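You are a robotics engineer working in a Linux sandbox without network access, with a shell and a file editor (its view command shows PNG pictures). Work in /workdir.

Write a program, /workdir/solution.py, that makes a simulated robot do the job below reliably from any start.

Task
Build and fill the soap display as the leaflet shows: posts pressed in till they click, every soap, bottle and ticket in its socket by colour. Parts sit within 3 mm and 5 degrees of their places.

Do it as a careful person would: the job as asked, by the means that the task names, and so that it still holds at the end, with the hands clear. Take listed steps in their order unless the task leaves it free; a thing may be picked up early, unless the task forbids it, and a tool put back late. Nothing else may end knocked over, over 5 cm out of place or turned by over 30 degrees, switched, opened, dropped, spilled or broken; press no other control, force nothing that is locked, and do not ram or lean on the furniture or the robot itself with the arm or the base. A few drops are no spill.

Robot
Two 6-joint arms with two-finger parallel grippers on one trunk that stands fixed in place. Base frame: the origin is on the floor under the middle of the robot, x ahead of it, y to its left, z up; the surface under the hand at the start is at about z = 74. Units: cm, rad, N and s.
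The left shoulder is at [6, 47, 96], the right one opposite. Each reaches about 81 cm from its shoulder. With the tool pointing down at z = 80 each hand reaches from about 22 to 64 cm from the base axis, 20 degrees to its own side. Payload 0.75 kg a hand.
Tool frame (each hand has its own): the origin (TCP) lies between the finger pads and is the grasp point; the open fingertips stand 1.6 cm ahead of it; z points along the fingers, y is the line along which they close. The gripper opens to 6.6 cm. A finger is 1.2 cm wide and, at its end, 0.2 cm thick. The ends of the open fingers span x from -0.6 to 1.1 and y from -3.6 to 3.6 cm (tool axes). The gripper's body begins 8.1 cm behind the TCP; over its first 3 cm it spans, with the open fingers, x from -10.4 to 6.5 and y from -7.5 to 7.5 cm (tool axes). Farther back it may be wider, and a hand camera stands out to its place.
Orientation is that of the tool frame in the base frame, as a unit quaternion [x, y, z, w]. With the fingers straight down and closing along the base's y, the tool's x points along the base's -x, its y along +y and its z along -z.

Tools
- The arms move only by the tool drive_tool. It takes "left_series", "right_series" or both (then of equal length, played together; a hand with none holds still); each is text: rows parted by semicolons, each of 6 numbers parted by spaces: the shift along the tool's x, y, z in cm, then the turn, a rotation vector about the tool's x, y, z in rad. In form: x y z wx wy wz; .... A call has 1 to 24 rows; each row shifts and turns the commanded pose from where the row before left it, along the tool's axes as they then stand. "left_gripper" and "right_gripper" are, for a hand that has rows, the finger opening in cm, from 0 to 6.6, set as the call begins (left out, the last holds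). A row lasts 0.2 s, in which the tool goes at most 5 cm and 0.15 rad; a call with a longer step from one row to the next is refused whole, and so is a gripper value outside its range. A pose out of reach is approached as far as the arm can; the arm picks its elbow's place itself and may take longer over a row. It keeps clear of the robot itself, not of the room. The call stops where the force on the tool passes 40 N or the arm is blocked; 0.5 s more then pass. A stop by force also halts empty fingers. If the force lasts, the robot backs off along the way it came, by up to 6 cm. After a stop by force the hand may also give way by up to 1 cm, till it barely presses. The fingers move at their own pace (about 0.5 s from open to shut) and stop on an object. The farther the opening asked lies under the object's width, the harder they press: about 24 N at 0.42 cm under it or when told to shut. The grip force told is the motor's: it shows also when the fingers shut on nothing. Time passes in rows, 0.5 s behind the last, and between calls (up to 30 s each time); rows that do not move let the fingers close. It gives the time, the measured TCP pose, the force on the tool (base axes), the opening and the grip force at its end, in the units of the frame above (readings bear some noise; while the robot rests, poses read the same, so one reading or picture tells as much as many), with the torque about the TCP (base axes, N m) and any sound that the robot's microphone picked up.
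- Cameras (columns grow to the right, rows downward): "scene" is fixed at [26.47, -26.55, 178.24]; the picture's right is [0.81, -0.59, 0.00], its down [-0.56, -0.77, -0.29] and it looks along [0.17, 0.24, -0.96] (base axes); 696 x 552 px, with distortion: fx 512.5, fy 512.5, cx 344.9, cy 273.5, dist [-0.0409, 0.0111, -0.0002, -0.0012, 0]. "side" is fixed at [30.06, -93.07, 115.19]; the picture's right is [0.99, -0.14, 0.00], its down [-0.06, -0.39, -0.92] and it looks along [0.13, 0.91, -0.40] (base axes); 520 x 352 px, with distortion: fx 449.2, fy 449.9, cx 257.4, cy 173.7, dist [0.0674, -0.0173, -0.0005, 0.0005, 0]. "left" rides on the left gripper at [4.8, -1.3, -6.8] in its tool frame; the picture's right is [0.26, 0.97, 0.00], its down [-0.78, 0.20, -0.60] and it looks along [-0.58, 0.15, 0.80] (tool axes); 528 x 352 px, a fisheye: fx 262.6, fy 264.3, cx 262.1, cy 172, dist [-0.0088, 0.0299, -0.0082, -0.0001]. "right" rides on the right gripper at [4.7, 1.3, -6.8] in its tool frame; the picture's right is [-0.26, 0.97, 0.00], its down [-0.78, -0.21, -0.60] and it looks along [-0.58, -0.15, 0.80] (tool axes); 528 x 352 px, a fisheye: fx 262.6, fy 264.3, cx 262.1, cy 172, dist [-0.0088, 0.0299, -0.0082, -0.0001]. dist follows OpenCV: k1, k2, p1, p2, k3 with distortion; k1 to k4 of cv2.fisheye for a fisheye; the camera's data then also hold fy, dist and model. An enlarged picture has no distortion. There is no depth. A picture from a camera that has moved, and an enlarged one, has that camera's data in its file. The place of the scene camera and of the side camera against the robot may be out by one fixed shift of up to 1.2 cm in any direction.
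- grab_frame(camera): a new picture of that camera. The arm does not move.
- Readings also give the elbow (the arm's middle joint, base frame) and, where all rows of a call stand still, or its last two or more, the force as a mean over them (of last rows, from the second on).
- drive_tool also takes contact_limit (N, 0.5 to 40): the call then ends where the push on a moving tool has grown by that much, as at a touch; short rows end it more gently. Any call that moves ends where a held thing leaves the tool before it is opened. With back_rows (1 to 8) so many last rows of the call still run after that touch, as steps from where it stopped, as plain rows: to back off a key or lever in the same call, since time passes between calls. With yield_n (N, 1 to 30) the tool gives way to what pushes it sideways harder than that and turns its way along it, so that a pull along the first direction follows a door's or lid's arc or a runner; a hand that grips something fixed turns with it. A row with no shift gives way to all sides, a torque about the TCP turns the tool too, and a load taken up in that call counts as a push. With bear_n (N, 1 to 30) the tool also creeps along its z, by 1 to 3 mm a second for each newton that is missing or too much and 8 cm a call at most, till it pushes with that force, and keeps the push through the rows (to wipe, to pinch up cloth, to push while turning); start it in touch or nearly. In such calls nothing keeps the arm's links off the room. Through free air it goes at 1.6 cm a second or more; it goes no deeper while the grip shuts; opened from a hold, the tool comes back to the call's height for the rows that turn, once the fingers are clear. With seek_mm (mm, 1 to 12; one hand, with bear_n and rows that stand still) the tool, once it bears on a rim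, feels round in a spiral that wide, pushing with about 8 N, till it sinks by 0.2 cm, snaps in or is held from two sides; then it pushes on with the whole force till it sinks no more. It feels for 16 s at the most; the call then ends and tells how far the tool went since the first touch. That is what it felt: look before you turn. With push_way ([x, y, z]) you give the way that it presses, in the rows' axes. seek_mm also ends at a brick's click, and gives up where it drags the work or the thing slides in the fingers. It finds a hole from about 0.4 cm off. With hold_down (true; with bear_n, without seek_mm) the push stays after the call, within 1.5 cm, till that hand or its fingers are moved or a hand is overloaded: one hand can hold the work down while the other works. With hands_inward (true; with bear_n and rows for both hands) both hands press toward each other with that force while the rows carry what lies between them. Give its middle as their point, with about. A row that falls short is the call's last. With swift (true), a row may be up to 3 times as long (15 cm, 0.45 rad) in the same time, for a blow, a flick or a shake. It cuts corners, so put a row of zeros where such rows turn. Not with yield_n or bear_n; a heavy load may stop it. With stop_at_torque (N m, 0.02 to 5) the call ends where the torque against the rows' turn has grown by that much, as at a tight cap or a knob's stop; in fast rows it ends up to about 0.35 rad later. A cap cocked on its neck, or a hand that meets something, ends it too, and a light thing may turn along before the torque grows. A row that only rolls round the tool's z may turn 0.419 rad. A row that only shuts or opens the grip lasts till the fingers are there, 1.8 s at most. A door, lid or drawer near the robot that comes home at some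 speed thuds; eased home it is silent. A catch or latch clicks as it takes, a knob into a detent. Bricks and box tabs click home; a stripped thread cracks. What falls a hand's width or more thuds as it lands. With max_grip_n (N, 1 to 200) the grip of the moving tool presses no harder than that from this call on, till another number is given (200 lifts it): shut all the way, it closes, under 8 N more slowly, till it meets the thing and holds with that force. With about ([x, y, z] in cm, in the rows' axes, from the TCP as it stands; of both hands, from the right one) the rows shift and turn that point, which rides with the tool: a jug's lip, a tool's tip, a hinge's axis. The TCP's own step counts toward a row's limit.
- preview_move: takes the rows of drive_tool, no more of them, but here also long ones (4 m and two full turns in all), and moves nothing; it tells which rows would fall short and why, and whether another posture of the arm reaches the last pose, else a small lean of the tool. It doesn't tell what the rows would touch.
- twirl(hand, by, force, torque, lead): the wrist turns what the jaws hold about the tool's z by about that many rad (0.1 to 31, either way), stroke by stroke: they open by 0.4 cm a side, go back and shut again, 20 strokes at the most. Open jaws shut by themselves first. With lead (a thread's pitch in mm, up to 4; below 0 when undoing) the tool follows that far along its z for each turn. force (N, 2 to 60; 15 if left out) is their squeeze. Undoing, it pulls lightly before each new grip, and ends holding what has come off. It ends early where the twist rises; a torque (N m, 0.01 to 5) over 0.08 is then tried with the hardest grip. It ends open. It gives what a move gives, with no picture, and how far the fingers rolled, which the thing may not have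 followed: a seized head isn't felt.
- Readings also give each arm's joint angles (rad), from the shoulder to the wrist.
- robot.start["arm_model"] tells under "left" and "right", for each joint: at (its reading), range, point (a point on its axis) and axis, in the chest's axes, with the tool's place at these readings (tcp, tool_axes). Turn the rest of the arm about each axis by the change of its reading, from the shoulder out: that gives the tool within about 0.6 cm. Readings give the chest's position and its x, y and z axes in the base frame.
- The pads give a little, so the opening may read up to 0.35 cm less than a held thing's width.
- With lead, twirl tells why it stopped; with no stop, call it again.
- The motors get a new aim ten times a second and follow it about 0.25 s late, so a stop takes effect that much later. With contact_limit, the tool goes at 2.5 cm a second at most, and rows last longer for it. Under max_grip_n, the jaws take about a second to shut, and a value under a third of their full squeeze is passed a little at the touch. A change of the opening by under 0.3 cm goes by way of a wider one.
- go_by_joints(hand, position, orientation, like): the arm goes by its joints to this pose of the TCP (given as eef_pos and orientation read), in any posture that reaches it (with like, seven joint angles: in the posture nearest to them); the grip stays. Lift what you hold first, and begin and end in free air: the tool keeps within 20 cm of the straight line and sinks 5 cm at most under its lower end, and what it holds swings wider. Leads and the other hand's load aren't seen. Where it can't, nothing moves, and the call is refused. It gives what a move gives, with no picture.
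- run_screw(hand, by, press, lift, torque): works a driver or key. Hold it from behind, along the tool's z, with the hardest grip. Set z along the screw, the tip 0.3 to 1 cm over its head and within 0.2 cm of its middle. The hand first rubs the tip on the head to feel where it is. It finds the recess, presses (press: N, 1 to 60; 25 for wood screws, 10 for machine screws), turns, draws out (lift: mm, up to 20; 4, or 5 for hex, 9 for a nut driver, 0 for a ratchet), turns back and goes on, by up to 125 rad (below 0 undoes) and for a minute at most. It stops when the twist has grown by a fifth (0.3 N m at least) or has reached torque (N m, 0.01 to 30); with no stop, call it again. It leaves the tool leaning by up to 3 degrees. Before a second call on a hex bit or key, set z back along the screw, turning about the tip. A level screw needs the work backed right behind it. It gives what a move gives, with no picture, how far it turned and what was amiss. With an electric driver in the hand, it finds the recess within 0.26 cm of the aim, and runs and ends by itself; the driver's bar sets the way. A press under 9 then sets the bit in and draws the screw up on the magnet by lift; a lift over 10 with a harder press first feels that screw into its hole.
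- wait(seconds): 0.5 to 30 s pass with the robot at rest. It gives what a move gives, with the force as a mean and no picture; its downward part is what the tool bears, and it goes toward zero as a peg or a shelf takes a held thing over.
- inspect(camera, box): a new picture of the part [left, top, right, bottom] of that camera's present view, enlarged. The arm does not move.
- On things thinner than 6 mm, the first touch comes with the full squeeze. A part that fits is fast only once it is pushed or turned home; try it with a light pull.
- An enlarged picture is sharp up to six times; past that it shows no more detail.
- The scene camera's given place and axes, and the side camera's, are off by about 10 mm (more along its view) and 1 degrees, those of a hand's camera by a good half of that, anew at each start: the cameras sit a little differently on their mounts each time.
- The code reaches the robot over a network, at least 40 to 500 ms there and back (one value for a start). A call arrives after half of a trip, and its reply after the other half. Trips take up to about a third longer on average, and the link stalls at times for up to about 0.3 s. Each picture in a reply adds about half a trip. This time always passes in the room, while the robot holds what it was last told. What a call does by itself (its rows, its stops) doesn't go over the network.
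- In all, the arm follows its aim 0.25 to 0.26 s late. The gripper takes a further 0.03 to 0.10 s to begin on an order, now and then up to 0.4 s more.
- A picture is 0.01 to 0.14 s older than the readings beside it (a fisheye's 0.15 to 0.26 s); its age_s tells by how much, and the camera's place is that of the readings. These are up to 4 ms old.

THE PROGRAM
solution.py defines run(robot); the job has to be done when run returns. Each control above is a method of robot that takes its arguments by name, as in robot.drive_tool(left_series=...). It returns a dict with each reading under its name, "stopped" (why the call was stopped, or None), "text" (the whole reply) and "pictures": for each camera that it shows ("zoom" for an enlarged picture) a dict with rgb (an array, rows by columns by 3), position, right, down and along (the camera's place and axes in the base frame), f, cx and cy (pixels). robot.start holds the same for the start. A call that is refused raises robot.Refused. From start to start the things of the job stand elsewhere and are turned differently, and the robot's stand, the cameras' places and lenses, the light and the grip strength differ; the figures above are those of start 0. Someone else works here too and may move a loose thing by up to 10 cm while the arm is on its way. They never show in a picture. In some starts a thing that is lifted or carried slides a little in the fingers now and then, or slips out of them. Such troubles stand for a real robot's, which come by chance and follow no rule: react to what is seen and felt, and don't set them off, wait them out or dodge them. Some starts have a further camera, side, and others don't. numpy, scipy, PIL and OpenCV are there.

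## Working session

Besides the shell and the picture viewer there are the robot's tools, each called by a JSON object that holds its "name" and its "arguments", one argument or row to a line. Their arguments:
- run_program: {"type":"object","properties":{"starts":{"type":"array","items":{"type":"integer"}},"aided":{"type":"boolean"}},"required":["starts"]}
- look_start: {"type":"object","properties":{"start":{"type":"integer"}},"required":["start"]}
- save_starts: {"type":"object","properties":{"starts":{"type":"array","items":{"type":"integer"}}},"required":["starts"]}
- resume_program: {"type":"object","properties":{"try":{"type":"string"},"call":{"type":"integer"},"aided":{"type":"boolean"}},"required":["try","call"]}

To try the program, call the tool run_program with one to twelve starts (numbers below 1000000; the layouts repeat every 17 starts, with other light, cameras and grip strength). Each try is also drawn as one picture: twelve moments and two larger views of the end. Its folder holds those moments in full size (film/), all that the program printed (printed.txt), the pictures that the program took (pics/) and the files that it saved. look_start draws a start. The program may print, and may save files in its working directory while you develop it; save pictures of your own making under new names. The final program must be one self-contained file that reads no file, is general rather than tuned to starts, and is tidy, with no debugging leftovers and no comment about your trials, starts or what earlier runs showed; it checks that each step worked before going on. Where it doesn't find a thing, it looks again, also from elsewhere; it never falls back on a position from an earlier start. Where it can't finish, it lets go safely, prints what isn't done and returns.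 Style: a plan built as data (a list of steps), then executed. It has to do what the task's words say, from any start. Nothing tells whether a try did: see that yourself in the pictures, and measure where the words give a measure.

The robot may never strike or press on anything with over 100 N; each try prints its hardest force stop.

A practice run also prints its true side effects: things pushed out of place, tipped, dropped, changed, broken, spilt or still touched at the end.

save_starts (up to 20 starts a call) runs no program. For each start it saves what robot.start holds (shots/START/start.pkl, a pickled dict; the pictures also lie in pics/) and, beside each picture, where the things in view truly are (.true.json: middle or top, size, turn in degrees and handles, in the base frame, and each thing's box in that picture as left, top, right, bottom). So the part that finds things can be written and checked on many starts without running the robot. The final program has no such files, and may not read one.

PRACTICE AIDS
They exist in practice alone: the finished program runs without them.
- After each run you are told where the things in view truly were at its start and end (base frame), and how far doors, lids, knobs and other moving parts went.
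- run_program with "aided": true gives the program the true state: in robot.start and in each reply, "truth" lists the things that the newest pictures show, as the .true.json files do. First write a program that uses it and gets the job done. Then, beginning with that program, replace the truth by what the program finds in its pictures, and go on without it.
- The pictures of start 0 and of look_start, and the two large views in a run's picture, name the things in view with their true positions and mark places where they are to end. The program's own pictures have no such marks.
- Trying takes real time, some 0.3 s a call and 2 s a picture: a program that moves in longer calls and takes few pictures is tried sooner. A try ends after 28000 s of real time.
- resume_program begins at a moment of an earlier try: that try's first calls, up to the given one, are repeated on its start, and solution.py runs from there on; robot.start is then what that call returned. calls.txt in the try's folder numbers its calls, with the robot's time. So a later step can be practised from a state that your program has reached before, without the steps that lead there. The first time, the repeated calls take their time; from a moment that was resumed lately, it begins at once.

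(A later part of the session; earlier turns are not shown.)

```bash
cd /workdir && cat src/a_*.py src/b_*.py src/c_*.py
```

```text
import contextlib
import copy
import itertools
import math
from collections import namedtuple

import cv2
import numpy as np
from scipy.optimize import least_squares
from scipy.sparse.csgraph import dijkstra
from scipy.spatial.transform import Rotation

cv2.setNumThreads(1)

# ---------------------------------------------------------------- geometry (cm, rad)

EX, EY, EZ = np.eye(3)
CORNERS = np.array(list(itertools.product((-1, 1), repeat=3)), float)


def unit(v):
    v = np.asarray(v, float)
    return v / np.maximum(np.linalg.norm(v, axis=-1, keepdims=True), 1e-12)


def norm(v):
    return float(np.linalg.norm(v))


def rot(vector):
    return cv2.Rodrigues(np.asarray(vector, float))[0]


def rotvec(R):
    return Rotation.from_matrix(R).as_rotvec()


def about(axis, angles):
    """Rotations about the axis number 0, 1 or 2."""
    i, j = (axis + 1) % 3, (axis + 2) % 3
    R = np.zeros((*np.shape(angles), 3, 3))
    R[..., axis, axis] = 1
    R[..., i, i] = R[..., j, j] = np.cos(angles)
    R[..., j, i] = np.sin(angles)
    R[..., i, j] = -R[..., j, i]
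    return R


def about_y(angles):
    return about(1, angles)


def about_z(angles):
    return about(2, angles)


def pose(p=(0, 0, 0), R=np.eye(3)):
    T = np.zeros((*np.broadcast_shapes(np.shape(p)[:-1], np.shape(R)[:-2]), 4, 4))
    T[..., :3, :3], T[..., :3, 3], T[..., 3, 3] = R, p, 1
    return T


def inv(T):
    return np.linalg.inv(T)


def apply(T, points):
    return np.asarray(points, float) @ T[:3, :3].T + T[:3, 3]


def shifted(T, by):
    return pose(T[..., :3, 3] + by, T[..., :3, :3])


def turned(T, vector, centre):
    """T turned by a rotation vector about a point, both in the outer frame."""
    R = rot(vector)
    return pose(centre + R @ (T[:3, 3] - centre), R @ T[:3, :3])


def nudged(T, step):
    """T shifted by step[:3] and turned about its own origin by step[3:], in outer axes."""
    return pose(T[:3, 3] + step[:3], rot(step[3:]) @ T[:3, :3])


def gap(A, B):
    """The step that nudges A to B."""
    turn = rotvec(B[..., :3, :3] @ np.swapaxes(A[..., :3, :3], -1, -2))
    return np.concatenate([B[..., :3, 3] - A[..., :3, 3], turn], -1)


def squared_up(R):
    """R tilted till the one of its axes that is nearest to the vertical is vertical."""
    up = R[:, np.abs(R[2]).argmax()]
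    axis = np.cross(up * np.sign(up[2]), EZ)
    return rot(unit(axis) * math.asin(norm(axis))) @ R


def wrap(angle, period=2 * math.pi):
    return (angle + period / 2) % period - period / 2


def heading(v):
    return math.atan2(v[1], v[0])


def excess(value, free, unit_cost):
    """A cost that is nothing up to `free` and grows squarely from there, through 1 at `unit_cost`."""
    return np.maximum((value - free) / (unit_cost - free), 0) ** 2


def box(x, y, z):
    """The pose and half sizes of the box that spans three ranges."""
    low, high = np.array([x, y, z], float).T
    return pose((low + high) / 2), np.abs(high - low) / 2


def stacked(boxes):
    return np.array([T for T, _ in boxes]), np.array([half for _, half in boxes])


def clearance(poses, halves, obstacles, cap=3.0):
    """For each row of box poses, a lower bound of the distance to the nearest of the stacked obstacles."""
    A, a = poses.reshape(-1, 4, 4), np.broadcast_to(halves, (*poses.shape[:-2], 3)).reshape(-1, 3)
    B, b = obstacles
    span_a, span_b = (np.einsum("nij,nj->ni", np.abs(T[:, :3, :3]), half) for T, half in ((A, a), (B, b)))
    near = np.ones((len(A), len(B)), bool)
    for k in range(3):
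        near &= np.abs(A[:, k, 3, None] - B[:, k, 3]) < span_a[:, k, None] + span_b[:, k] + cap
    least = np.full(len(A), float(cap))
    pairs = np.argwhere(near)
    for start in range(0, len(pairs), 20000):
        i, j = pairs[start:start + 20000].T
        for crossed in (False, True):
            P, Q = A[i, :3, :3], B[j, :3, :3]
            axes = np.concatenate([P, Q], 2).transpose(0, 2, 1)
            if crossed:
                across = np.cross(axes[:, :3, None], axes[:, None, 3:]).reshape(-1, 9, 3)
                axes = np.concatenate([axes, unit(across + 1e-7 * EZ)], 1)
            apart = (np.abs(axes @ (B[j, :3, 3:] - A[i, :3, 3:])) - np.abs(axes @ P) @ a[i, :, None]
                     - np.abs(axes @ Q) @ b[j, :, None]).max((1, 2))
            i, j, apart = i[apart < cap], j[apart < cap], apart[apart < cap]
        np.minimum.at(least, i, apart)
    return least.reshape(poses.shape[:-2]).min(-1)


# ---------------------------------------------------------------- arm kinematics

JOINTS = [0, 1, 3, 4, 5, 6]  # the third of the seven readings is a locked joint


class Chain:
    """Waist, shoulder, elbow and a roll-pitch-roll wrist, sized from the robot's own arm model."""

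    def __init__(self, model, chest):
        points = np.array(model["point"], float)[JOINTS]
        at = np.array(model["at"], float)[JOINTS]
        self.limits = np.array(model["range"], float)[JOINTS]
        mirror = float(np.sign(model["axis"][0][2]))
        self.signs = np.array([mirror, 1, 1, mirror, 1, mirror])
        self.zero = np.zeros(6)
        self.root = chest @ pose(points[1])
        upper = about_z(-mirror * at[0]) @ (points[2] - points[1])
        self.upper = norm(upper)
        self.crook = math.atan2(upper[0], upper[2]) - at[1]
        self.fore = norm(points[4] - points[2])
        self.hand = norm(np.array(model["tcp"]) - points[4])

    def with_errors(self, errors):
        """The same chain with six offsets to its joint readings and six to its mounting."""
        chain = copy.copy(self)
        chain.zero, chain.root = errors[:6], nudged(self.root, errors[6:12])
        return chain

    def frames(self, q):
        """The poses of the upper arm at the shoulder, the forearm at the elbow, and the tool."""
        q = np.moveaxis((q + self.zero) * self.signs, -1, 0)
        waist, shoulder = self.root[:3, :3] @ about_z(q[0]), self.root[:3, 3]
        upper = waist @ about_y(q[1] + self.crook)
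        fore = waist @ about_y(q[1] + q[2]) @ about_z(q[3])
        tool = fore @ about_y(q[4]) @ about_z(q[5])
        elbow = shoulder + self.upper * upper[..., 2]
        tcp = elbow + self.fore * fore[..., 2] + self.hand * tool[..., 2]
        return pose(shoulder, upper), pose(elbow, fore), pose(tcp, tool)

    def forward(self, q):
        return self.frames(q)[2]

    def axes(self, q):
        """The tool pose, a point on each joint's axis, and the axes."""
        upper, fore, tool = self.frames(q)
        points = np.array([upper[:3, 3]] * 2 + [fore[:3, 3]] + [apply(tool, -self.hand * EZ)] * 3)
        axes = np.array([self.root[:3, 2], upper[:3, 1], upper[:3, 1], fore[:3, 2], fore[:3, 1], tool[:3, 2]])
        return tool, points, axes * self.signs[:, None]

    def jacobian(self, q):
        tool, points, axes = self.axes(q)
        return np.vstack([np.cross(axes, tool[:3, 3] - points).T, axes.T])

    def weight(self, q):
        """The torque (N m) that the arm's own weight puts on each joint."""
        tool, points, axes = self.axes(q)
        masses = ((0.9, points[2], 2), (0.5, points[3], 3), (0.8, apply(tool, (-1, 0, -10)), 6))
        return sum(0.0981 * mass * np.sum(np.cross(EZ, centre - points) * axes, 1) * (np.arange(6) < joints)
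                   for mass, centre, joints in masses)

    def postures(self, T):
        """Both joint sets, wrist flipped and not, for each tool pose; the arm is straight where it falls short."""
        T = inv(self.root) @ T
        x, y, z = np.moveaxis(T[..., :3, 3] - self.hand * T[..., :3, 2], -1, 0)
        cosine = (x * x + y * y + z * z - self.upper ** 2 - self.fore ** 2) / (2 * self.upper * self.fore)
        waist, bend = np.arctan2(y, x), np.arccos(np.clip(cosine, -1, 1))
        lean = np.arctan2(np.hypot(x, y), z) - np.arctan2(self.fore * np.sin(bend), self.upper + self.fore * np.cos(bend))
        W = about_y(-lean - bend) @ about_z(-waist) @ T[..., :3, :3]
        pitch = np.arccos(np.clip(W[..., 2, 2], -1, 1))
        first, last = np.arctan2(W[..., 1, 2], W[..., 0, 2]), np.arctan2(W[..., 2, 1], -W[..., 2, 0])
        both = [np.stack([waist, lean - self.crook, bend + self.crook, wrap(first + flip), sign * pitch, wrap(last + flip)], -1)
                for flip, sign in ((0, 1), (math.pi, -1))]
        return np.stack(both, -2) * self.signs - self.zero

    def nearest(self, T, q):
        return min(self.postures(T), key=lambda other: norm(other - q))

    def room(self, q):
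        """How far the joints are from their limits and the elbow from straight."""
        room = np.minimum(q - self.limits[:, 0], self.limits[:, 1] - q).min(-1)
        return np.minimum(room, q[..., 2] - self.crook - 0.25)

    def strain(self, q):
        """The cost of working in a posture: stretched out, near a limit, or with a straight wrist."""
        room, pitch = self.room(q), np.minimum(np.abs(q[..., 4]), np.abs(q[..., 4] + self.zero[4]))
        cost = excess(q[..., 2] - self.crook, 1.3, 0.6) + excess(room, 0.4, 0.18) + excess(pitch, 0.7, 0.35)
        return np.where((room > 0.1) & (pitch > 0.2), cost, np.inf)


def finger_boxes(opening):
    """The fingers as flights of steps: x range, inner and outer face, z range."""
    steps = (((-0.7, 0.7), 0.0, 0.5, (0.8, 1.6)), ((-1.0, 0.9), 0.0, 0.75, (0.1, 0.8)), ((-1.3, 1.1), 0.0, 1.05, (-0.6, 0.1)),
             ((-1.7, 1.3), 0.1, 1.6, (-1.5, -0.6)), ((-2.5, 1.8), 0.2, 2.5, (-3.2, -1.5)), ((-3.3, 2.3), 0.3, 2.8, (-8.1, -3.2)))
    return [box(x, (side * (opening / 2 + inner), side * (opening / 2 + outer)), z)
            for x, inner, outer, z in steps for side in (-1, 1)]


def finger_hulls(opening):
    """Two boxes round both fingers together."""
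    return [box((-1.7, 1.3), (-opening / 2 - 1.6, opening / 2 + 1.6), (-1.5, 1.6)),
            box((-3.3, 2.3), (-opening / 2 - 2.8, opening / 2 + 2.8), (-8.1, -1.5))]


PALM_BOXES = [box((-4.4, 2.8), (-7.7, 7.7), (-11.6, -7.9)), box((-3.6, 3.3), (-3.1, 3.1), (-23.0, -11.6)),
              box((-12.2, -3.6), (-2.7, 2.7), (-15.0, -9.2))]
CAMERA_BOX = box((2.8, 6.8), (-2.9, 2.9), (-11.0, -6.3))
FOREARM_BOX, UPPER_ARM_BOX = box((-3.5, 3.5), (-4.2, 4.2), (-3, 30)), box((-4, 6), (-5, 5), (0, 33))


def hand_boxes(opening):
    return finger_boxes(opening) + PALM_BOXES + [CAMERA_BOX]


# ---------------------------------------------------------------- the kit

TABLE = 74.0


class Shape:
    """A rigid part: solid blocks, and points along its edges with the two faces that meet there."""

    def __init__(self, spacing):
        self.spacing = spacing
        self.blocks = []
        self.drums = []
        self.hulls = []
        self.edges = np.zeros((0, 10))

    def edge(self, a, b, face, other, rim=False):
        count = max(3, int(norm(b - a) / self.spacing))
        points = a + np.outer((np.arange(count) + 0.8) / (count + 0.6), b - a)
        self.edges = np.vstack([self.edges, np.c_[points, np.tile([*face, *other, rim], (count, 1))]])

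    def block(self, middle, size, joined=()):
        """A box; `joined` lists its faces (axis, sign) that lie against another block."""
        middle, half = np.array(middle, float), np.array(size) / 2
        self.blocks.append((middle, half))
        self.hulls.append((middle + CORNERS * half, None))
        E = np.eye(3)
        for k, s, t in itertools.product(range(3), (-1, 1), (-1, 1)):
            i, j = (k + 1) % 3, (k + 2) % 3
            if (i, s) not in joined and (j, t) not in joined:
                centre = middle + (s * E[i] + t * E[j]) * half
                self.edge(centre - E[k] * half, centre + E[k] * half, s * E[i], t * E[j])
        return self

    def erase(self, middle, size):
        """Drop the edge points where two blocks meet flush."""
        self.edges = self.edges[np.any(np.abs(self.edges[:, :3] - middle) > np.array(size) / 2, axis=1)]

    def pocket(self, middle, size):
        half = np.array([*size, 0]) / 2
        for out, along in ((EX, EY), (-EX, EY), (EY, EX), (-EY, EX)):
            self.edge(middle + (out - along) * half, middle + (out + along) * half, EZ, -out, rim=True)

    def ring(self, middle, radius, face, rim):
        for a in np.linspace(0, 2 * math.pi, 18, endpoint=False):
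            out = about_z(a)[:, 0]
            self.edges = np.vstack([self.edges, [*(middle + radius * out), *face, *(-out if rim else out), rim]])

    def drum(self, low, high, radius, paint=None):
        self.drums.append((low, high, radius, paint))
        self.blocks.append((EZ * (low + high) / 2, np.array([0.9 * radius, 0.9 * radius, (high - low) / 2])))
        circle = radius * np.array([about_z(a)[:, 0] for a in np.arange(12) * math.pi / 6])
        self.hulls.append((np.vstack([circle + low * EZ, circle + high * EZ]), paint))
        return self


# The base's frame lies in its top face, x to the right and y to the back; parts have theirs in their foot.
SUPPORT_SLOTS = [(-12.3, 2.6), (12.3, 2.6)]
POST_HOLES = [(-8.0, 6.6), (8.0, 6.6)]
COLUMNS = [-11.2, -5.6, 0.0, 5.6, 11.2]
SOAP_ROW, TICKET_ROW = -2.9, -6.7
BOTTLE_WELLS = [-8.1, -2.7, 2.7, 8.1]


def kit():
    base = Shape(0.8).block((0, 0, -1.1), (29.0, 16.4, 2.2))
    for (sx, sy), (px, py) in zip(SUPPORT_SLOTS, POST_HOLES):
        base.pocket((sx, sy, 0), (1.28, 3.28))
        base.pocket((px, py, 0), (1.28, 1.06))
    for x in COLUMNS:
        base.pocket((x, SOAP_ROW, 0), (4.16, 2.76))
        base.pocket((x, TICKET_ROW, 0), (3.4, 0.6))
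    shelf = Shape(0.7).block((0, 0, 0.9), (28.4, 5.2, 1.8))
    for x, _ in SUPPORT_SLOTS:
        shelf.pocket((x, 0, 1.8), (1.32, 3.32))
    for x in BOTTLE_WELLS:
        shelf.ring((x, 0, 1.8), 1.68, EZ, rim=True)
    support = Shape(0.3).block((0, 0, 2.75), (1.2, 5.2, 5.5))
    support.block((0, 0, -0.55), (1.2, 3.2, 1.1), joined=[(2, 1)]).block((0, 0, 6.05), (1.2, 3.2, 1.1), joined=[(2, -1)])
    support.erase((0, 0, 2.75), (2.0, 3.2, 5.6))
    post = Shape(0.4).block((0, 0, 9.65), (1.6, 1.4, 19.3)).block((0, 0, -0.6), (1.2, 1.0, 1.2), joined=[(2, 1)])
    post.erase((0, 0, 19.3), (2.0, 2.0, 0.1))
    for y in (-0.525, 0.525):
        post.block((0, y, 20.4), (1.6, 0.35, 2.2), joined=[(2, -1)])
    bottle = Shape(0.3).drum(0, 6.6, 1.6).drum(7.3, 9.2, 1.05, "teal")
    bottle.ring((0, 0, 9.2), 1.05, EZ, rim=False)
    leaflet = Shape(1.5).block((0, 0.1, 14.85), (42.0, 0.2, 29.7))
    return {"base": base, "shelf": shelf, "support": support, "post": post, "bottle": bottle, "leaflet": leaflet,
            "header": Shape(0.6).block((0, 0, 3.5), (22.0, 0.6, 7.0)),
            "soap": Shape(0.35).block((0, 0, 3.3), (4.0, 2.6, 6.6)),
            "ticket": Shape(0.2).block((0, 0, 1.7), (3.3, 0.5, 3.4)),
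            "rack": Shape(0.8).block((0, 0, 0.7), (18.4, 5.2, 1.4)),
            "stand": Shape(0.8).block((0, 0, 1.0), (12.0, 3.2, 2.0))}


SHAPES = kit()


class Thing:
    def __init__(self, kind, paint, T=None):
        self.kind, self.paint, self.T = kind, paint, T
        self.shape = SHAPES[kind]
        self.paints = [own or paint for _, own in self.shape.hulls]

    def __repr__(self):
        return f"{self.paint} {self.kind}"

    def boxes(self, T=None):
        T = self.T if T is None else T
        return [(T @ pose(middle), half) for middle, half in self.shape.blocks]

    def corners(self, T=None):
        return np.vstack([apply(frame, CORNERS * half) for frame, half in self.boxes(T)])

    def middle(self):
        return apply(self.T, self.shape.blocks[0][0])

    def resting(self, R, xy, level=TABLE):
        """The pose in which it lies, turned by R, with its middle over xy."""
        lowest = min((points @ R[2]).min() for points, _ in self.shape.hulls)
        return pose([*(xy[:2] - R[:2] @ self.shape.blocks[0][0]), level - lowest], R)
```

```bash
cd /workdir && cat src/d_*.py src/e_*.py
```

```text
# ---------------------------------------------------------------- pictures

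# hue and its tolerance (degrees), least and most saturation, all measured against the grey table
PAINTS = {"wood": (33, 16, 0.22, 0.92), "orange": (38, 8, 0.78, 3.0), "yellow": (54, 9, 0.62, 3.0),
          "green": (115, 28, 0.2, 1.0), "teal": (181, 14, 0.3, 3.0), "blue": (209, 14, 0.33, 3.0),
          "purple": (274, 25, 0.22, 1.2), "pink": (-12, 22, 0.2, 0.9)}
OPPONENT = np.array([[2, -1, -1] / np.sqrt(6), [0, 1, -1] / np.sqrt(2), [1 / 3] * 3], np.float32)


def ramp(x, middle, width):
    return np.clip((x - middle) / width + 0.5, 0, 1)


def likeness(colours, paint):
    """How much colours (relative to the table's) look like a paint, from 0 to 1."""
    a, b, light = np.moveaxis(np.log(colours) @ OPPONENT.T, -1, 0)
    saturation = np.hypot(a, b)
    if paint == "white":
        return ramp(saturation, 0.24, -0.1) * ramp(light, -0.75, 0.3)
    if paint == "dark":
        return ramp(saturation, 0.26, -0.1) * ramp(light, -0.45, -0.2)
    if paint == "black":
        return ramp(saturation, 0.26, -0.1) * ramp(light, -1.15, -0.3)
    hue, tolerance, least, most = PAINTS[paint]
    off = np.abs(wrap(np.degrees(np.arctan2(b, a)) - hue, 360))
    return ramp(off, tolerance, -7) * ramp(saturation, least, 0.12) * ramp(saturation, most, -0.15)


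def commonest_grey(pixels):
    pixels = pixels.reshape(-1, 3) + 4.0
    saturation = np.linalg.norm(np.log(pixels) @ OPPONENT[:2].T, axis=1)
    pixels = pixels[saturation <= max(0.3, np.percentile(saturation, 10))]
    return np.median(pixels[pixels.sum(1) >= np.median(pixels.sum(1))], axis=0)


class View:
    """A picture with its camera, whose pose T is refined as things are recognised in it."""

    def __init__(self, picture, grey=None):
        self.rgb = np.asarray(picture["rgb"])
        axes = np.c_[picture["right"], picture["down"], picture["along"]]
        self.T = pose(picture["position"], Rotation.from_matrix(axes).as_matrix())
        self.f = np.array([picture["f"], picture.get("fy", picture["f"])], float)
        self.centre = np.array([picture["cx"], picture["cy"]], float)
        self.k = np.array(picture.get("dist", np.zeros(5)), float)
        self.fisheye = picture.get("model") == "fisheye"
        self.size = np.array(self.rgb.shape[1::-1])
        self.grey = commonest_grey(cv2.blur(self.rgb, (5, 5))[::4, ::4]) if grey is None else grey
        self.colours = (cv2.GaussianBlur(self.rgb.astype(np.float32), (0, 0), 0.7) + 4) / np.float32(self.grey)
        self.hidden_by = []

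    def distort(self, xy):
        k, r2 = self.k, np.sum(xy * xy, -1, keepdims=True)
        if self.fisheye:
            r = np.sqrt(r2) + 1e-9
            t = np.arctan(r)
            return xy / r * t * np.polyval([*k[3::-1], 1], t * t)
        r2 = np.minimum(r2, 2.0)
        return xy * np.polyval([k[4], k[1], k[0], 1], r2) + 2 * xy * (xy @ k[[3, 2]])[..., None] + r2 * k[[3, 2]]

    def project(self, points):
        local = (np.asarray(points, float) - self.T[:3, 3]) @ self.T[:3, :3]
        return self.distort(local[..., :2] / np.maximum(local[..., 2:], 1e-3)) * self.f + self.centre

    def rays(self, pixels):
        wanted = (np.asarray(pixels, float) - self.centre) / self.f
        xy = wanted.copy()
        for _ in range(20):
            xy += wanted - self.distort(xy)
        return unit(np.concatenate([xy, np.ones_like(xy[..., :1])], -1)) @ self.T[:3, :3].T

    def on_level(self, pixels, z):
        rays = self.rays(pixels)
        return self.T[:3, 3] + rays * (z - self.T[2, 3]) / rays[..., 2:]

    def shows(self, pixels, margin=3):
        return np.all((pixels > margin) & (pixels < self.size - 1 - margin), axis=-1)

    def frame_round(self, points, shape):
        """The box, a sixth of `shape` at least, to enlarge for a closer look at some points."""
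        pixels = self.project(points)
        half = np.ones(2) * shape / 2 * np.clip(((np.ptp(pixels, axis=0) + 16) / shape).max(), 1 / 6, 1)
        middle = np.clip((pixels.max(0) + pixels.min(0)) / 2, half, self.size - half)
        return [int(v) for v in np.r_[middle - half, middle + half]]

    def sample(self, pixels, image=None):
        image = self.colours if image is None else image
        return cv2.remap(image, pixels.astype(np.float32), None, cv2.INTER_LINEAR, borderMode=cv2.BORDER_REPLICATE)


def blocked(eye, points, boxes):
    """Which points are hidden from the eye by any of the boxes."""
    hit = np.zeros(len(points), bool)
    for T, half in boxes:
        start = (eye - T[:3, 3]) @ T[:3, :3]
        way = (points - eye) @ T[:3, :3] + 1e-9
        a, b = (-half - start) / way, (half - start) / way
        enter, leave = np.minimum(a, b).max(1), np.maximum(a, b).min(1)
        hit |= (enter < leave) & (enter < 1) & (enter > 0)
    return hit


OUTLINE, CREASE, RIM = 0, 1, 2


class Contour:
    """The points of a thing's edges that a view should show, and the picture's evidence across them."""

    def __init__(self, view, thing, boxes):
        self.view, self.thing = view, thing
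        eye = apply(inv(thing.T), view.T[:3, 3])
        E = thing.shape.edges
        points, one, two = E[:, :3], E[:, 3:6], E[:, 6:9]
        sight = unit(eye - points)
        first, second = np.sum(sight * one, 1), np.sum(sight * two, 1)
        rim = E[:, 9] > 0
        keep = np.where(rim, first > 0.15, np.maximum(first, second) > 0.08)
        inward = np.where((rim | (first > second))[:, None], -two, -one)
        sort = np.where(rim, RIM, np.where(np.minimum(first, second) > 0.02, CREASE, OUTLINE))
        rows = [np.c_[points, np.cross(one, two), inward, sort][keep]]
        paints = [thing.shape.drums[-1][3] if thing.shape.drums else thing.paint] * int(keep.sum())
        for (low, high, radius, paint), side in itertools.product(thing.shape.drums, (-1, 1)):
            out = about_z(heading(eye) + side * math.acos(min(1, radius / norm(eye[:2]))))[:, 0]
            for z in np.arange(low + 0.3, high - 0.2, thing.shape.spacing):
                rows.append([[*(radius * out + z * EZ), *EZ, *-out, OUTLINE]])
                paints.append(paint or thing.paint)
        rows = np.vstack(rows)
        world = apply(thing.T, rows[:, :3])
        pixels = view.project(world)
        along = view.project(apply(thing.T, rows[:, :3] + 0.01 * rows[:, 3:6])) - pixels
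        inside = view.project(apply(thing.T, rows[:, :3] + 0.01 * rows[:, 6:9])) - pixels
        normals = unit(along[:, ::-1] * [1, -1])
        normals *= -np.sign(np.sum(normals * inside, 1, keepdims=True) + 1e-12)
        keep = view.shows(pixels) & ((world - view.T[:3, 3]) @ view.T[:3, 2] > 1)
        keep[keep] = ~blocked(view.T[:3, 3], world[keep], boxes)
        self.points, self.pixels, self.normals = rows[keep, :3], pixels[keep], normals[keep]
        self.sort, self.paints = rows[keep, 9], np.array(paints)[keep]

    def scan(self, reach):
        """Score each offset along each normal as the place of the edge."""
        self.reach = reach = int(reach)
        offsets = np.arange(-reach - 3, reach + 4)
        line = self.pixels[:, None] + offsets[:, None] * self.normals[:, None]
        side = 1.5 * (self.normals[:, ::-1] * [1, -1])[:, None]
        colours = sum(self.view.sample(line + k * side) for k in (-1, 0, 1)) / 3
        step = colours[:, 4:-2] - colours[:, 2:-4]
        self.slope = np.linalg.norm(step, axis=2)
        contrast = self.slope / (np.linalg.norm(colours[:, 3:-3], axis=2) + 0.25)
        own = np.zeros(colours.shape[:2], np.float32)
        for paint in set(self.paints):
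            own[self.paints == paint] = likeness(colours[self.paints == paint], paint)
        inner, outer = np.maximum(own[:, :-6], own[:, 1:-5]), np.minimum(own[:, 6:], own[:, 5:-1])
        sort = self.sort[:, None]
        distinct = np.where(np.isin(self.paints, ("white", "wood")), 0.4, 0.9)[:, None]
        weight = np.where(sort == OUTLINE, 1 - distinct * outer, np.where(sort == CREASE, 0.6 * outer, step.sum(2) < 0))
        finger = np.where(sort == RIM, 0, 0.7 * likeness(colours[:, 6:], "black"))
        strength = np.clip(contrast - 0.012, 0, None)
        self.score = strength / (strength + 0.06) * inner * weight * (1 - finger)
        return self

    def pick(self, count=3):
        """Keep the best few edge candidates of each point, to a fraction of a pixel."""
        before, at, after = self.slope[:, :-2], self.slope[:, 1:-1], self.slope[:, 2:]
        score = np.where((at > before) & (at >= after), self.score[:, 1:-1], 0)
        place = np.arange(1 - self.reach, self.reach) + np.clip(
            0.5 * (after - before) / np.maximum(2 * at - before - after, 1e-6), -0.5, 0.5)
        best = np.argsort(-score, axis=1)[:, :count]
        self.offsets, self.weights = np.take_along_axis(place, best, 1), np.take_along_axis(score, best, 1)
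        return self

    def moved(self):
        """The points' present places, their offsets from where they were scanned, and its gradient."""
        world = apply(self.thing.T, self.points)
        nearby = world + np.vstack([np.zeros(3), 0.01 * np.eye(3)])[:, None]
        offsets = np.sum((self.view.project(nearby) - self.pixels) * self.normals, -1)
        return world, offsets[0], (offsets[1:] - offsets[0]).T / 0.01

    def match(self, offset, blur):
        """Each point's miss to its likeliest candidate, and the belief in that match."""
        miss = self.offsets - offset[:, None]
        belief = self.weights ** 2 * np.exp(-0.5 * (miss / blur) ** 2)
        total = belief.sum(1)
        return (belief * miss).sum(1) / (total + 1e-9), total / (total + 0.04)


def contours(views, things, around):
    boxes = [(T, half - 0.03) for thing in around for T, half in thing.boxes()]
    found = [Contour(view, thing, boxes + view.hidden_by) for view in views for thing in things]
    return [c for c in found if len(c.points) > 2]


def spread(shift, turn, frame=np.eye(4), origin=None):
    """The covariance of a pose at `origin` that may shift and turn by so much along and about a frame's axes."""
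    R, lever = frame[:3, :3], np.zeros(3) if origin is None else origin - frame[:3, 3]
    M = np.block([[R, np.cross(R.T, lever).T], [np.zeros((3, 3)), R]])
    return M * np.r_[np.broadcast_to(shift, 3), np.broadcast_to(turn, 3)] ** 2 @ M.T


def twist_rows(world, gradient, origin):
    return np.c_[gradient, np.cross(world - origin, gradient)]


def search(body, covariance, found):
    """Move a view or thing to the pose within its uncertainty that lays most contour on edges."""
    if not found:
        return
    sign = -1 if isinstance(body, View) else 1
    root = np.linalg.cholesky(covariance)
    J = np.vstack([sign * twist_rows(*c.moved()[::2], body.T[:3, 3]) for c in found]) @ root
    reach = int(np.clip(3 * np.percentile(np.linalg.norm(J, axis=1), 80), 6, 90))
    every = 1 + len(J) // 350
    score = np.vstack([c.scan(reach).score for c in found]).astype(np.float32)[::every]
    J = J[::every]
    random, rows = np.random.default_rng(0), np.arange(len(J))
    tries, width = np.zeros((1, 6)), 1.2
    for count in (2500, 1000, 800, 600):
        blur = max(1, int(reach * width / 14))
        soft = cv2.blur(cv2.dilate(score, np.ones((1, 2 * blur - 1))), (2 * blur + 1, 1))
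        soft[:, [0, -1]] = 0
        tries = np.vstack([tries, tries[random.integers(len(tries), size=count)] + width * random.normal(size=(count, 6))])
        columns = np.clip(tries @ J.T + reach + 0.5, 0, 2 * reach).astype(int)
        merit = soft[rows, columns].mean(1) - 0.002 * np.sum(tries ** 2, 1)
        tries, width = tries[np.argsort(-merit)[:12]], width * 0.4
    body.T = nudged(body.T, root @ tries[0])


class Fit:
    """Adjusts views and things, each within its covariance, till the things' edges lie on the pictures'."""

    def __init__(self, views, things, free, around, priors=None, reaches=(8, 4)):
        self.slots = {body: slice(6 * i, 6 * i + 6) for i, body in enumerate(free)}
        priors = {body: (priors or {}).get(body, body.T) for body in free}
        stiffness = {body: np.linalg.inv(covariance) for body, covariance in free.items()}
        for reach in reaches:
            self.contours = [c.scan(reach).pick() for c in contours(views, things, around)]
            for blur in np.geomspace(reach / 2.5, max(0.7, reach / 7), 4):
                H, pull = np.zeros((6 * len(free),) * 2), np.zeros(6 * len(free))
                for body, slot in self.slots.items():
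                    H[slot, slot], pull[slot] = stiffness[body], stiffness[body] @ gap(body.T, priors[body])
                for c in self.contours:
                    world, offset, gradient = c.moved()
                    c.miss, c.belief = c.match(offset, blur)
                    J = np.zeros((len(world), len(pull)))
                    for body, sign in ((c.view, -1), (c.thing, 1)):
                        if body in free:
                            J[:, self.slots[body]] = sign * twist_rows(world, gradient, body.T[:3, 3])
                    weighted = J.T * c.belief / (blur ** 2 + 0.02 ** 2 * np.sum(gradient ** 2, 1))
                    H += weighted @ J
                    pull += weighted @ c.miss
                self.covariance = np.linalg.inv(H)
                step = self.covariance @ pull
                for body, slot in self.slots.items():
                    body.T = nudged(body.T, step[slot])

    def support(self, *bodies):
        """The share and the number of the contour points of these things or views that found an edge."""
        beliefs = [c.belief for c in self.contours if all(b is c.thing or b is c.view for b in bodies)]
        found = np.concatenate(beliefs + [np.zeros(1)]) > 0.4
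        return found.mean(), int(found.sum())

    def doubt(self, body):
        return self.covariance[self.slots[body], self.slots[body]]


# ---------------------------------------------------------------- finding things from above

UPRIGHT, ON_FACE, ON_SIDE, UPTURNED = np.eye(3), rot(EX * math.pi / 2), rot(EY * math.pi / 2), rot(EX * math.pi)


def paint_on(image, view, thing, T, value=None, offset=0, shrink=1):
    """Draw a thing's silhouette; without a value, each of its hulls gets its own number."""
    hulls = [apply(T, points) for points, _ in thing.shape.hulls]
    for i in np.argsort([-norm(hull.mean(0) - view.T[:3, 3]) for hull in hulls]):
        pixels = (view.project(hulls[i]) + 0.5) / shrink - 0.5 - offset
        cv2.fillConvexPoly(image, cv2.convexHull(np.int32(8 * pixels)), int(i + 1) if value is None else value, shift=3)


def disc(radius):
    return cv2.getStructuringElement(cv2.MORPH_ELLIPSE, (2 * int(radius) + 1,) * 2)


class Overview(View):
    """The fixed camera's pictures joined into one that looks straight down from the same place."""

    SCALE = 9  # pixels to a cm of table
    FAR_LEFT, EXTENT = np.array([115.0, 80.0]), (150, 104)

    def __init__(self, views):
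        eye = views[0].T[:3, 3]
        f, centre = self.SCALE * (eye[2] - TABLE), self.SCALE * (self.FAR_LEFT - eye[:2])
        columns, rows = np.meshgrid(*(np.arange(self.SCALE * n) / self.SCALE for n in self.EXTENT))
        self.x, self.y = np.float32(self.FAR_LEFT[0] - rows), np.float32(self.FAR_LEFT[1] - columns)
        points = np.dstack([self.x, self.y, np.full(rows.shape, TABLE)])[1::3, 1::3]
        rgb = np.zeros((*rows.shape, 3), np.uint8)
        for view in views:
            pixels = cv2.resize(view.project(points), None, fx=3, fy=3)
            seen = view.shows(pixels, 1)
            rgb[seen] = view.sample(pixels, view.rgb)[seen]
        self.seen = rgb.any(2)
        middle = (np.abs(self.x - 50) < 20) & (np.abs(self.y) < 35) & self.seen
        super().__init__({"rgb": rgb, "position": eye, "right": -EY, "down": -EX, "along": -EZ,
                          "f": f, "cx": centre[1], "cy": centre[0]}, commonest_grey(rgb[middle][::7]))
        self.maps = {}

    def evidence(self, paint):
        if paint not in self.maps:
            self.maps[paint] = np.float32(likeness(self.colours, paint))
            if paint == "white":
                self.maps[paint] *= ramp(np.log(self.colours[..., 0]), 0.17, 0.3)
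        return self.maps[paint]

    def covered(self, things, by=0.2):
        mask = np.zeros(self.seen.shape, np.uint8)
        for thing in things:
            paint_on(mask, self, thing, thing.T, 1)
        return cv2.dilate(mask, disc(by * self.SCALE)) > 0

    def clutter(self, where):
        """Boxes round whatever else stands in a part of the picture."""
        a, b, light = np.moveaxis(np.log(self.colours) @ OPPONENT.T, -1, 0)
        odd = np.uint8(where & ((np.hypot(a, b) > 0.25) | (light < -0.55) | (light > 0.25)))
        odd = cv2.morphologyEx(cv2.morphologyEx(odd, cv2.MORPH_CLOSE, disc(4)), cv2.MORPH_OPEN, disc(9))
        boxes = []
        for outline in cv2.findContours(odd, cv2.RETR_EXTERNAL, cv2.CHAIN_APPROX_SIMPLE)[0]:
            middle, size, turn = cv2.minAreaRect(np.float32(self.on_level(outline[:, 0], TABLE + 1)[:, :2]))
            boxes.append((pose([*middle, TABLE + 2.5], about_z(math.radians(turn))), np.array([*size, 5]) / 2))
        return boxes

    def match(self, thing, rests, where, count=3):
        """The best poses (score, T) of a thing's silhouette on its paint, given its ways (R, level) to rest."""
        paints = thing.paints
        size = np.sort(2 * thing.shape.blocks[0][1])
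        shrink = 6 if size[1] > 20 else 3 if size[2] > 10 and size[1] > 3 else 2 if size[2] > 4 else 1
        maps = {paint: cv2.resize(self.evidence(paint) * where, None, fx=1 / shrink, fy=1 / shrink,
                                  interpolation=cv2.INTER_AREA) for paint in set(paints)}
        blobs = cv2.morphologyEx(np.uint8(self.evidence(paints[-1]) * where > 0.5), cv2.MORPH_CLOSE, disc(3))
        stats = cv2.connectedComponentsWithStats(blobs)[2][1:]
        area = stats[:, 4] / self.SCALE ** 2
        stats = stats[(area > min(0.3 * size[0], 0.06 * size[1]) * size[2]) & (area < 7 * size[1] * size[2])]
        found = []
        for left, top, width, height, _ in stats[np.argsort(-stats[:, 4])[:10]]:
            centre = np.array([left + width / 2, top + height / 2])
            for R, level in rests:
                xy = self.on_level(centre, level + np.abs(R[2]) @ thing.shape.blocks[0][1])
                round_one = thing.shape.drums and R[2, 2] > 0.9
                poses = [thing.resting(about_z(yaw) @ R, xy, level)
                         for yaw in np.arange(0, 0.01 if round_one else 2 * math.pi, 1.1 / min(size[2], 25))]
                found.append(max((self.slide(thing, T, paints, maps, shrink, np.array([width, height]) / 2 + 40)
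                                  for T in poses), key=lambda f: f[0]))
        return sorted(found, key=lambda f: -f[0])[:count]

    def slide(self, thing, T, paints, maps, shrink, reach):
        pixels = self.project(apply(T, np.vstack([points for points, _ in thing.shape.hulls]))) / shrink
        corner = np.floor(pixels.min(0)) - 5
        labels = np.zeros(np.int32(pixels.max(0) + 7 - corner)[::-1], np.uint8)
        paint_on(labels, self, thing, T, None, corner, shrink)
        reach = np.int32(reach / shrink)
        score = 0
        for paint, image in maps.items():
            inside = np.float32(np.isin(labels, [i + 1 for i, p in enumerate(paints) if p == paint]))
            around = cv2.dilate(inside, disc(4)) - inside
            window = cv2.warpAffine(image, np.c_[np.eye(2), reach - corner], tuple(labels.shape[::-1] + 2 * reach),
                                    flags=cv2.INTER_NEAREST)
            share = 1 if len(maps) == 1 else 0.3 if paint == thing.paint else 0.7
            score += share * cv2.matchTemplate(window, inside / (inside.sum() + 1) - around / (around.sum() + 1), cv2.TM_CCORR)
        _, best, _, place = cv2.minMaxLoc(score)
        middle = apply(T, thing.shape.blocks[0][0])
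        return best, shifted(T, self.on_level(self.project(middle) + shrink * (place - reach), middle[2]) - middle)
```

```bash
cd /workdir && cat src/f_*.py src/g_*.py
```

```text
# ---------------------------------------------------------------- one arm

class Trouble(Exception):
    """A step did not go as it should."""


def line(A, B, pace):
    """Poses from A (left out) to B, `pace` cm apart at most."""
    step = gap(A, B)
    count = max(1, math.ceil(max(norm(step[:3]) / pace, norm(step[3:]) / min(0.1, 0.06 * pace))))
    return [nudged(A, step * (i + 1) / count) for i in range(count)]


class Arm:
    """Moves one arm by true tool poses, allowing for its calibration, its sag and its joints' friction."""

    SAG = np.array([0, 2.4, 1.9, 16, 8, 35]) / 1000  # rad for each N m of weight
    STICK = np.array([3.5, 0, 4.5, 2.5, 2.5, 3.5]) / 1000  # rad by which a moving joint trails
    STICK_BY_LOAD = np.array([0, 1.4, 0, 0, 0, 0]) / 1000
    PARKED = np.array([-0.9, 0, 1.5, 0, 1.5, 0])

    def __init__(self, robot, side):
        self.robot, self.side = robot, side
        start = robot.start
        chest = pose(start["chest position"], np.transpose(start["chest axes"]))
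        self.chain = self.nominal = Chain(start["arm_model"][side], chest)
        self.read(start)
        self.aim = self.nominal.forward(self.q)
        self.lens = View(start["pictures"][side])
        self.mount = self.nominal_mount = inv(self.aim) @ self.lens.T
        self.held = self.in_hand = None

    def __repr__(self):
        return f"{self.side} arm"

    def read(self, reply):
        """Take in a reply; the joint angles are sharpened by the finer reading of the tool's pose."""
        values = {key[len(self.side) + 1:]: value for key, value in reply.items() if key.startswith(self.side)}
        T = pose(values["eef_pos"], Rotation.from_quat(values["orientation"]).as_matrix())
        q = np.array(values["joint angles"], float)[JOINTS]
        weights = np.repeat([0.07, 0.7], 3)
        J = self.nominal.jacobian(q) * weights[:, None]
        self.q = q + np.linalg.solve(J.T @ J + np.eye(6), J.T @ (weights * gap(self.nominal.forward(q), T)))
        self.opening, self.force = values["gripper_width"], np.array(values["ft_force"], float)
        self.stopped, self.said = reply.get("stopped"), reply.get("text", "")

    def heard(self, reply):
        """Take in the reply to a move, and object if the move was cut short."""
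        self.read(reply)
        if self.held:
            self.held.T = self.tool() @ self.in_hand
        if self.stopped:
            self.aim = self.nominal.forward(self.q)
            raise Trouble(f"the {self} was stopped ({self.stopped})")

    def tool(self):
        return self.chain.forward(self.q)

    def boxes(self, q=None):
        upper, fore, tool = self.chain.frames(self.q if q is None else q)
        parts = [(upper, UPPER_ARM_BOX), (fore, FOREARM_BOX)] + [(tool, b) for b in hand_boxes(self.opening)]
        return [(frame @ T, half) for frame, (T, half) in parts]

    def camera(self, q, errors):
        return self.nominal.with_errors(errors).forward(q) @ self.nominal_mount @ nudged(np.eye(4), errors[12:])

    def calibrate(self, postures, cameras):
        """Find the errors of joints, mounting and camera from the camera poses seen in some postures."""
        def misfit(errors):
            return np.r_[(gap(self.camera(postures, errors), cameras) / SIGHTING).ravel(), errors / ARM_ERRORS]
        errors = least_squares(misfit, np.zeros(18), x_scale=ARM_ERRORS, loss="soft_l1").x
        errors = least_squares(misfit, errors, x_scale=ARM_ERRORS, loss="cauchy", f_scale=4).x
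        self.chain, self.mount = self.nominal.with_errors(errors), self.nominal_mount @ nudged(np.eye(4), errors[12:])

    def view(self, points=None):
        """A picture by the hand's camera, enlarged round some points if these are given."""
        if points is None:
            picture = self.robot.grab_frame(camera=self.side)["pictures"][self.side]
        else:
            self.lens.T = self.tool() @ self.mount
            picture = self.robot.inspect(camera=self.side, box=self.lens.frame_round(points, self.lens.size.min()))["pictures"]["zoom"]
        view = View(picture, self.lens.grey)
        self.q = self.q + np.linalg.lstsq(self.nominal.jacobian(self.q), gap(
            self.nominal.forward(self.q), view.T @ inv(self.nominal_mount)), rcond=1e-3)[0]
        view.T = self.tool() @ self.mount
        view.hidden_by = [(self.tool() @ T, half) for T, half in finger_boxes(self.opening)]
        return view

    def lead(self, q, way):
        """The command under which the joints, moving along `way`, come to rest at q."""
        weight = self.nominal.weight(q)
        return q - self.SAG * weight + (self.STICK + self.STICK_BY_LOAD * np.abs(weight)) * np.tanh(way / 0.002)

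    def swing(self, q):
        """Go straight through joint space."""
        command = self.lead(q, q - self.q)
        aim = self.nominal.forward(command)
        try:
            self.heard(self.robot.go_by_joints(
                hand=self.side, position=aim[:3, 3].tolist(), like=np.insert(command, 2, 0).tolist(),
                orientation=Rotation.from_matrix(aim[:3, :3]).as_quat().tolist()))
            self.aim = aim
        except self.robot.Refused:
            log("refused swing", self.q, q)
            steps = np.linspace(self.lead(self.q, q - self.q), command, 2 + int(np.abs(q - self.q).max() / 0.07))
            self.drive(self.nominal.forward(steps[1:]))

    def drive(self, aims, opening=None, **options):
        """Send commanded poses as rows."""
        if opening is not None:
            options[f"{self.side}_gripper"] = float(np.clip(opening, 0, 6.6))
        rows = []
        for aim in aims:
            for part in line(self.aim, aim, 4.8):
                rows.append(" ".join(f"{v:.6f}" for v in gap(np.eye(4), inv(self.aim) @ part)))
                self.aim = part
        for first in range(0, len(rows), 24):
            self.heard(self.robot.drive_tool(**{f"{self.side}_series": ";".join(rows[first:first + 24])}, **options))

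    def glide(self, poses, rest=True, **options):
        """Pass through tool poses, one each row; at rest the command eases off, so that friction holds the joints."""
        q, commands = self.q, []
        for T in poses:
            q, before = self.chain.nearest(T, q), q
            commands.append(self.lead(q, q - before))
        if rest:
            commands += [commands[-1], self.lead(q, 0)]
        self.drive(self.nominal.forward(np.array(commands)), **options)

    def move(self, T, pace=2.0, **options):
        self.glide(line(self.tool(), T, pace), **options)

    def settle(self, T, within, tries=3):
        for _ in range(tries):
            if norm(gap(self.tool(), T)[:3]) < within:
                return
            self.move(T)

    def grip(self, opening, **options):
        self.drive([self.aim] * 2, opening, **options)


ARM_ERRORS = np.array([0.02] * 3 + [0.07] * 3 + [1.8] * 3 + [0.02] * 3 + [0.8] * 3 + [0.012] * 3)
SIGHTING = np.repeat([0.06, 0.002], 3)


# ---------------------------------------------------------------- choosing grips and paths

PAD = np.array([0, 0, 1.1])  # where the fingers touch, in the tool's frame
Grip = namedtuple("Grip", "T width cost")  # the tool's pose in the part's frame
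Stance = namedtuple("Stance", "cost hold q")  # hold: the grip's T, turned by one of the part's symmetries

# for each kind: the axis along which the fingers close, the width there, the places to touch (x, y and z values, the
# best first), how far the hand may lean (degrees), and a cost
HOLDS = {
    "base": [(EY, 3.92, (COLUMNS[::2], [-6.24], [-0.3]), 50, 0), (EX, 1.22, ([-13.9, 13.9], [SOAP_ROW], [-0.3]), 30, 0)],
    "support": [(EY, 5.2, ([-0.45, 0.45], [0], [3.0, 3.8, 4.6]), 130, 0), (EY, 3.2, ([-0.45, 0.45], [0], [6.4]), 110, 3),
                (EZ, 5.5, ([-0.45, 0.45], [-2.5, 2.5], [2.75]), 180, 3)],
    "shelf": [(EY, 5.2, ([0], [0], [0.9, 1.2]), 80, 0), (EY, 5.2, ([-2.5, 2.5], [0], [0.9, 1.2]), 80, 2)],
    "post": [(EX, 1.6, ([0], [-0.3, 0.3], [10.5, 12, 14]), 130, 0), (EY, 1.4, ([-0.3, 0.3], [0], [10.5, 12, 14]), 130, 0)],
    "header": [(EY, 0.6, ([0], [0], [4.8, 5.7]), 90, 0), (EY, 0.6, ([-2.5, 2.5], [0], [4.8, 5.7]), 90, 2)],
    "bottle": [(EX, 3.2, ([0], [0], [4.4, 5.4]), 110, 0)],
    "soap": [(EX, 4.0, ([0], [-0.45, 0, 0.45], [4.4, 5.0, 5.5]), 110, 0), (EY, 2.6, ([0], [0], [4.4, 5.2]), 110, 0)],
    "ticket": [(EX, 3.3, ([0], [0], [2.2, 2.6]), 110, 0), (EY, 0.5, ([0], [0], [2.2, 2.6]), 110, 0),
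               (EX, 3.3, ([0], [-0.45, 0.45], [2.2]), 130, 4)],
}
LIFT, BACK_OFF = 4.0, 5.0
SPREAD_TO_TAKE, SPREAD_TO_LEAVE = 1.5, 0.6


def grips_for(kind):
    grips, own = [], stacked(Thing(kind, None, np.eye(4)).boxes())
    for axis, width, places, lean, cost in HOLDS[kind]:
        for *point, sign, angle in itertools.product(*places, (1, -1), np.radians(np.arange(-lean, lean + 1, 10))):
            y, z = sign * axis, rot(axis * angle) @ (EX if axis[2] else -EZ)
            R = np.c_[np.cross(y, z), y, z]
            grips.append(Grip(pose(point - R @ PAD, R), width, cost + 2 * (point[2] - places[2][0]) / own[1][0, 2]))
    grips = Grip(*map(np.array, zip(*grips)))
    palm, halves = stacked(PALM_BOXES + [CAMERA_BOX])
    return pick_row(grips, clearance(grips.T[:, None] @ palm, halves, own) > 0.4)


def pick_row(table, index):
    return type(table)(*(column[index] for column in table))


GRIPS = {kind: grips_for(kind) for kind in HOLDS}


def symmetries(kind):
    return pose(R=about_z(np.arange(0, 6.2, {"bottle": math.pi / 9, "base": 2 * math.pi}.get(kind, math.pi))))


def backed_off(T, by=BACK_OFF):
    return T @ pose(-by * EZ)


def effort(chain, T):
    """The strain of working at tool poses, with room to lift and to back off, and the better posture for each."""
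    q = chain.postures(T)
    cost = chain.strain(q)
    for other in (shifted(T, LIFT * EZ), backed_off(T)):
        beside = chain.postures(other)
        cost = cost + 0.3 * chain.strain(beside) + np.where(np.abs(beside - q).max(-1) < 0.9, 0, np.inf)
    better = cost.argmin(-1)[..., None]
    return np.take_along_axis(cost, better, -1)[..., 0], np.take_along_axis(q, better[..., None], -2)[..., 0, :]


def crowding(T, openings, obstacles):
    """The cost of the hand's nearness to obstacles at tool poses and on its ways in and out."""
    cost = np.zeros(len(T))
    for opening in np.unique(openings):
        fingers, palm = finger_boxes(min(opening, 6.6)), PALM_BOXES + [CAMERA_BOX]
        for (local, halves), least, ample in ((stacked(palm), 0.3, 2.0), (stacked(fingers), 0.1, 0.7)):
            room = np.where((openings == opening) & np.isfinite(cost), ample, 0)
            for at in (T, backed_off(T), shifted(T, LIFT * EZ), backed_off(T, 2)):
                open_ = room > least
                if open_.any():
                    room[open_] = np.minimum(room[open_], clearance(at[open_, None] @ local, halves, obstacles, ample))
            cost += np.where(openings == opening, np.where(room > least, 2 * excess(room, ample, least), np.inf), 0)
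    return cost


def stances(arm, kind, T, grips, spread_, obstacles):
    """For each grip, the best way in which an arm can hold a part that lies at T."""
    holds = symmetries(kind)[:, None] @ grips.T
    cost, q = effort(arm.chain, T @ holds)
    ok = np.isfinite(cost) & ((T @ holds)[..., 2, 2] < 0.2)
    cost[~ok] = np.inf
    cost[ok] += crowding(T @ holds[ok], np.broadcast_to(grips.width + spread_, ok.shape)[ok], obstacles)
    ok = np.isfinite(cost)
    if ok.any():
        room = clearance(arm.chain.frames(q[ok])[1][:, None] @ FOREARM_BOX[0], FOREARM_BOX[1], obstacles)
        cost[ok] += np.where(room > 1.0, excess(room, 3.0, 1.5), np.inf)
    best, each = cost.argmin(0), np.arange(cost.shape[1])
    return Stance(cost[best, each], holds[best, each], q[best, each])


class Router:
    """Finds joint-space ways for an arm, and what it holds, round obstacles."""

    SWEEP = np.array([70, 70, 50, 25, 25, 14])  # cm that the arm's parts move for a rad of each joint

    def __init__(self, arm, obstacles, margin):
        self.chain, self.obstacles, self.margin = arm.chain, obstacles, margin
        load = arm.held.boxes(arm.in_hand) if arm.held else []
        self.local, halves = stacked(finger_hulls(arm.opening) + PALM_BOXES + [CAMERA_BOX] + load)
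        self.halves = np.vstack([UPPER_ARM_BOX[1], FOREARM_BOX[1], halves])

    def room(self, q):
        upper, fore, tool = (frame[:, None] for frame in self.chain.frames(q))
        poses = np.concatenate([upper @ UPPER_ARM_BOX[0], fore @ FOREARM_BOX[0], tool @ self.local], 1)
        return clearance(poses, self.halves, self.obstacles, self.margin + 0.1)

    def clear(self, a, b):
        q = np.linspace(a, b, 3 + int(norm((b - a) * self.SWEEP) / 1.5))
        tcp = self.chain.forward(q)[:, :3, 3]
        if np.linalg.norm(tcp - np.linspace(tcp[0], tcp[-1], len(q)), axis=1).max() > 16 or \
                tcp[:, 2].min() < min(tcp[0, 2], tcp[-1, 2]) - 3.5:
            return False
        needed = np.full(len(q), self.margin)
        for end, room in self.ends:
            needed = np.minimum(needed, room - 0.2 + 0.1 * np.linalg.norm((q - end) * self.SWEEP, axis=1))
        return all(np.all(self.room(q[first::3]) >= needed[first::3]) for first in range(3))

    def stops(self, start, goal, count, random):
        """Postures to pass through: above and behind both ends, and between them."""
        ends = np.array([start, goal])[random.integers(2, size=count)]
        T = self.chain.forward(ends)
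        T = shifted(T, random.uniform(0, 20, (count, 1)) * EZ - random.uniform(0, 12, (count, 1)) * T[:, :3, 2]
                    + random.uniform(0, 0.25, (count, 1)) * (self.chain.root[:3, 3] - T[:, :3, 3]) * [1, 1, 0])
        near = np.array([self.chain.nearest(*pair) for pair in zip(T, ends)])
        between = near + random.uniform(0, 1, (count, 1)) * (near[::-1] - near) + random.normal(size=(count, 6)) * 8 / self.SWEEP
        q = np.vstack([near, between])
        q = q[(self.chain.room(q) > 0.08) & (np.abs(q[:, 4]) > 0.15)]
        return q[self.room(q) > self.margin] if len(q) else q

    def route(self, start, goal):
        """The postures of a short way: the shortest path through random stops, its legs checked only when used."""
        self.ends = list(zip((start, goal), self.room(np.array([start, goal]))))
        if self.clear(start, goal):
            return [goal]
        for count in (30, 120):
            nodes = np.vstack([start, goal, self.stops(start, goal, count, np.random.default_rng(count))])
            lengths = np.linalg.norm((nodes[:, None] - nodes) * self.SWEEP, axis=2) + 20
            checked = set()
            for _ in range(12 * count):
                distance, before = dijkstra(lengths, indices=0, return_predecessors=True)
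                if np.isinf(distance[1]):
                    break
                path = [1]
                while path[0]:
                    path.insert(0, before[path[0]])
                for leg in zip(path, path[1:]):
                    if leg not in checked and not self.clear(*nodes[list(leg)]):
                        lengths[leg] = lengths[leg[::-1]] = np.inf
                        break
                    checked.add(leg)
                else:
                    return list(nodes[path[1:]])
        return None
```

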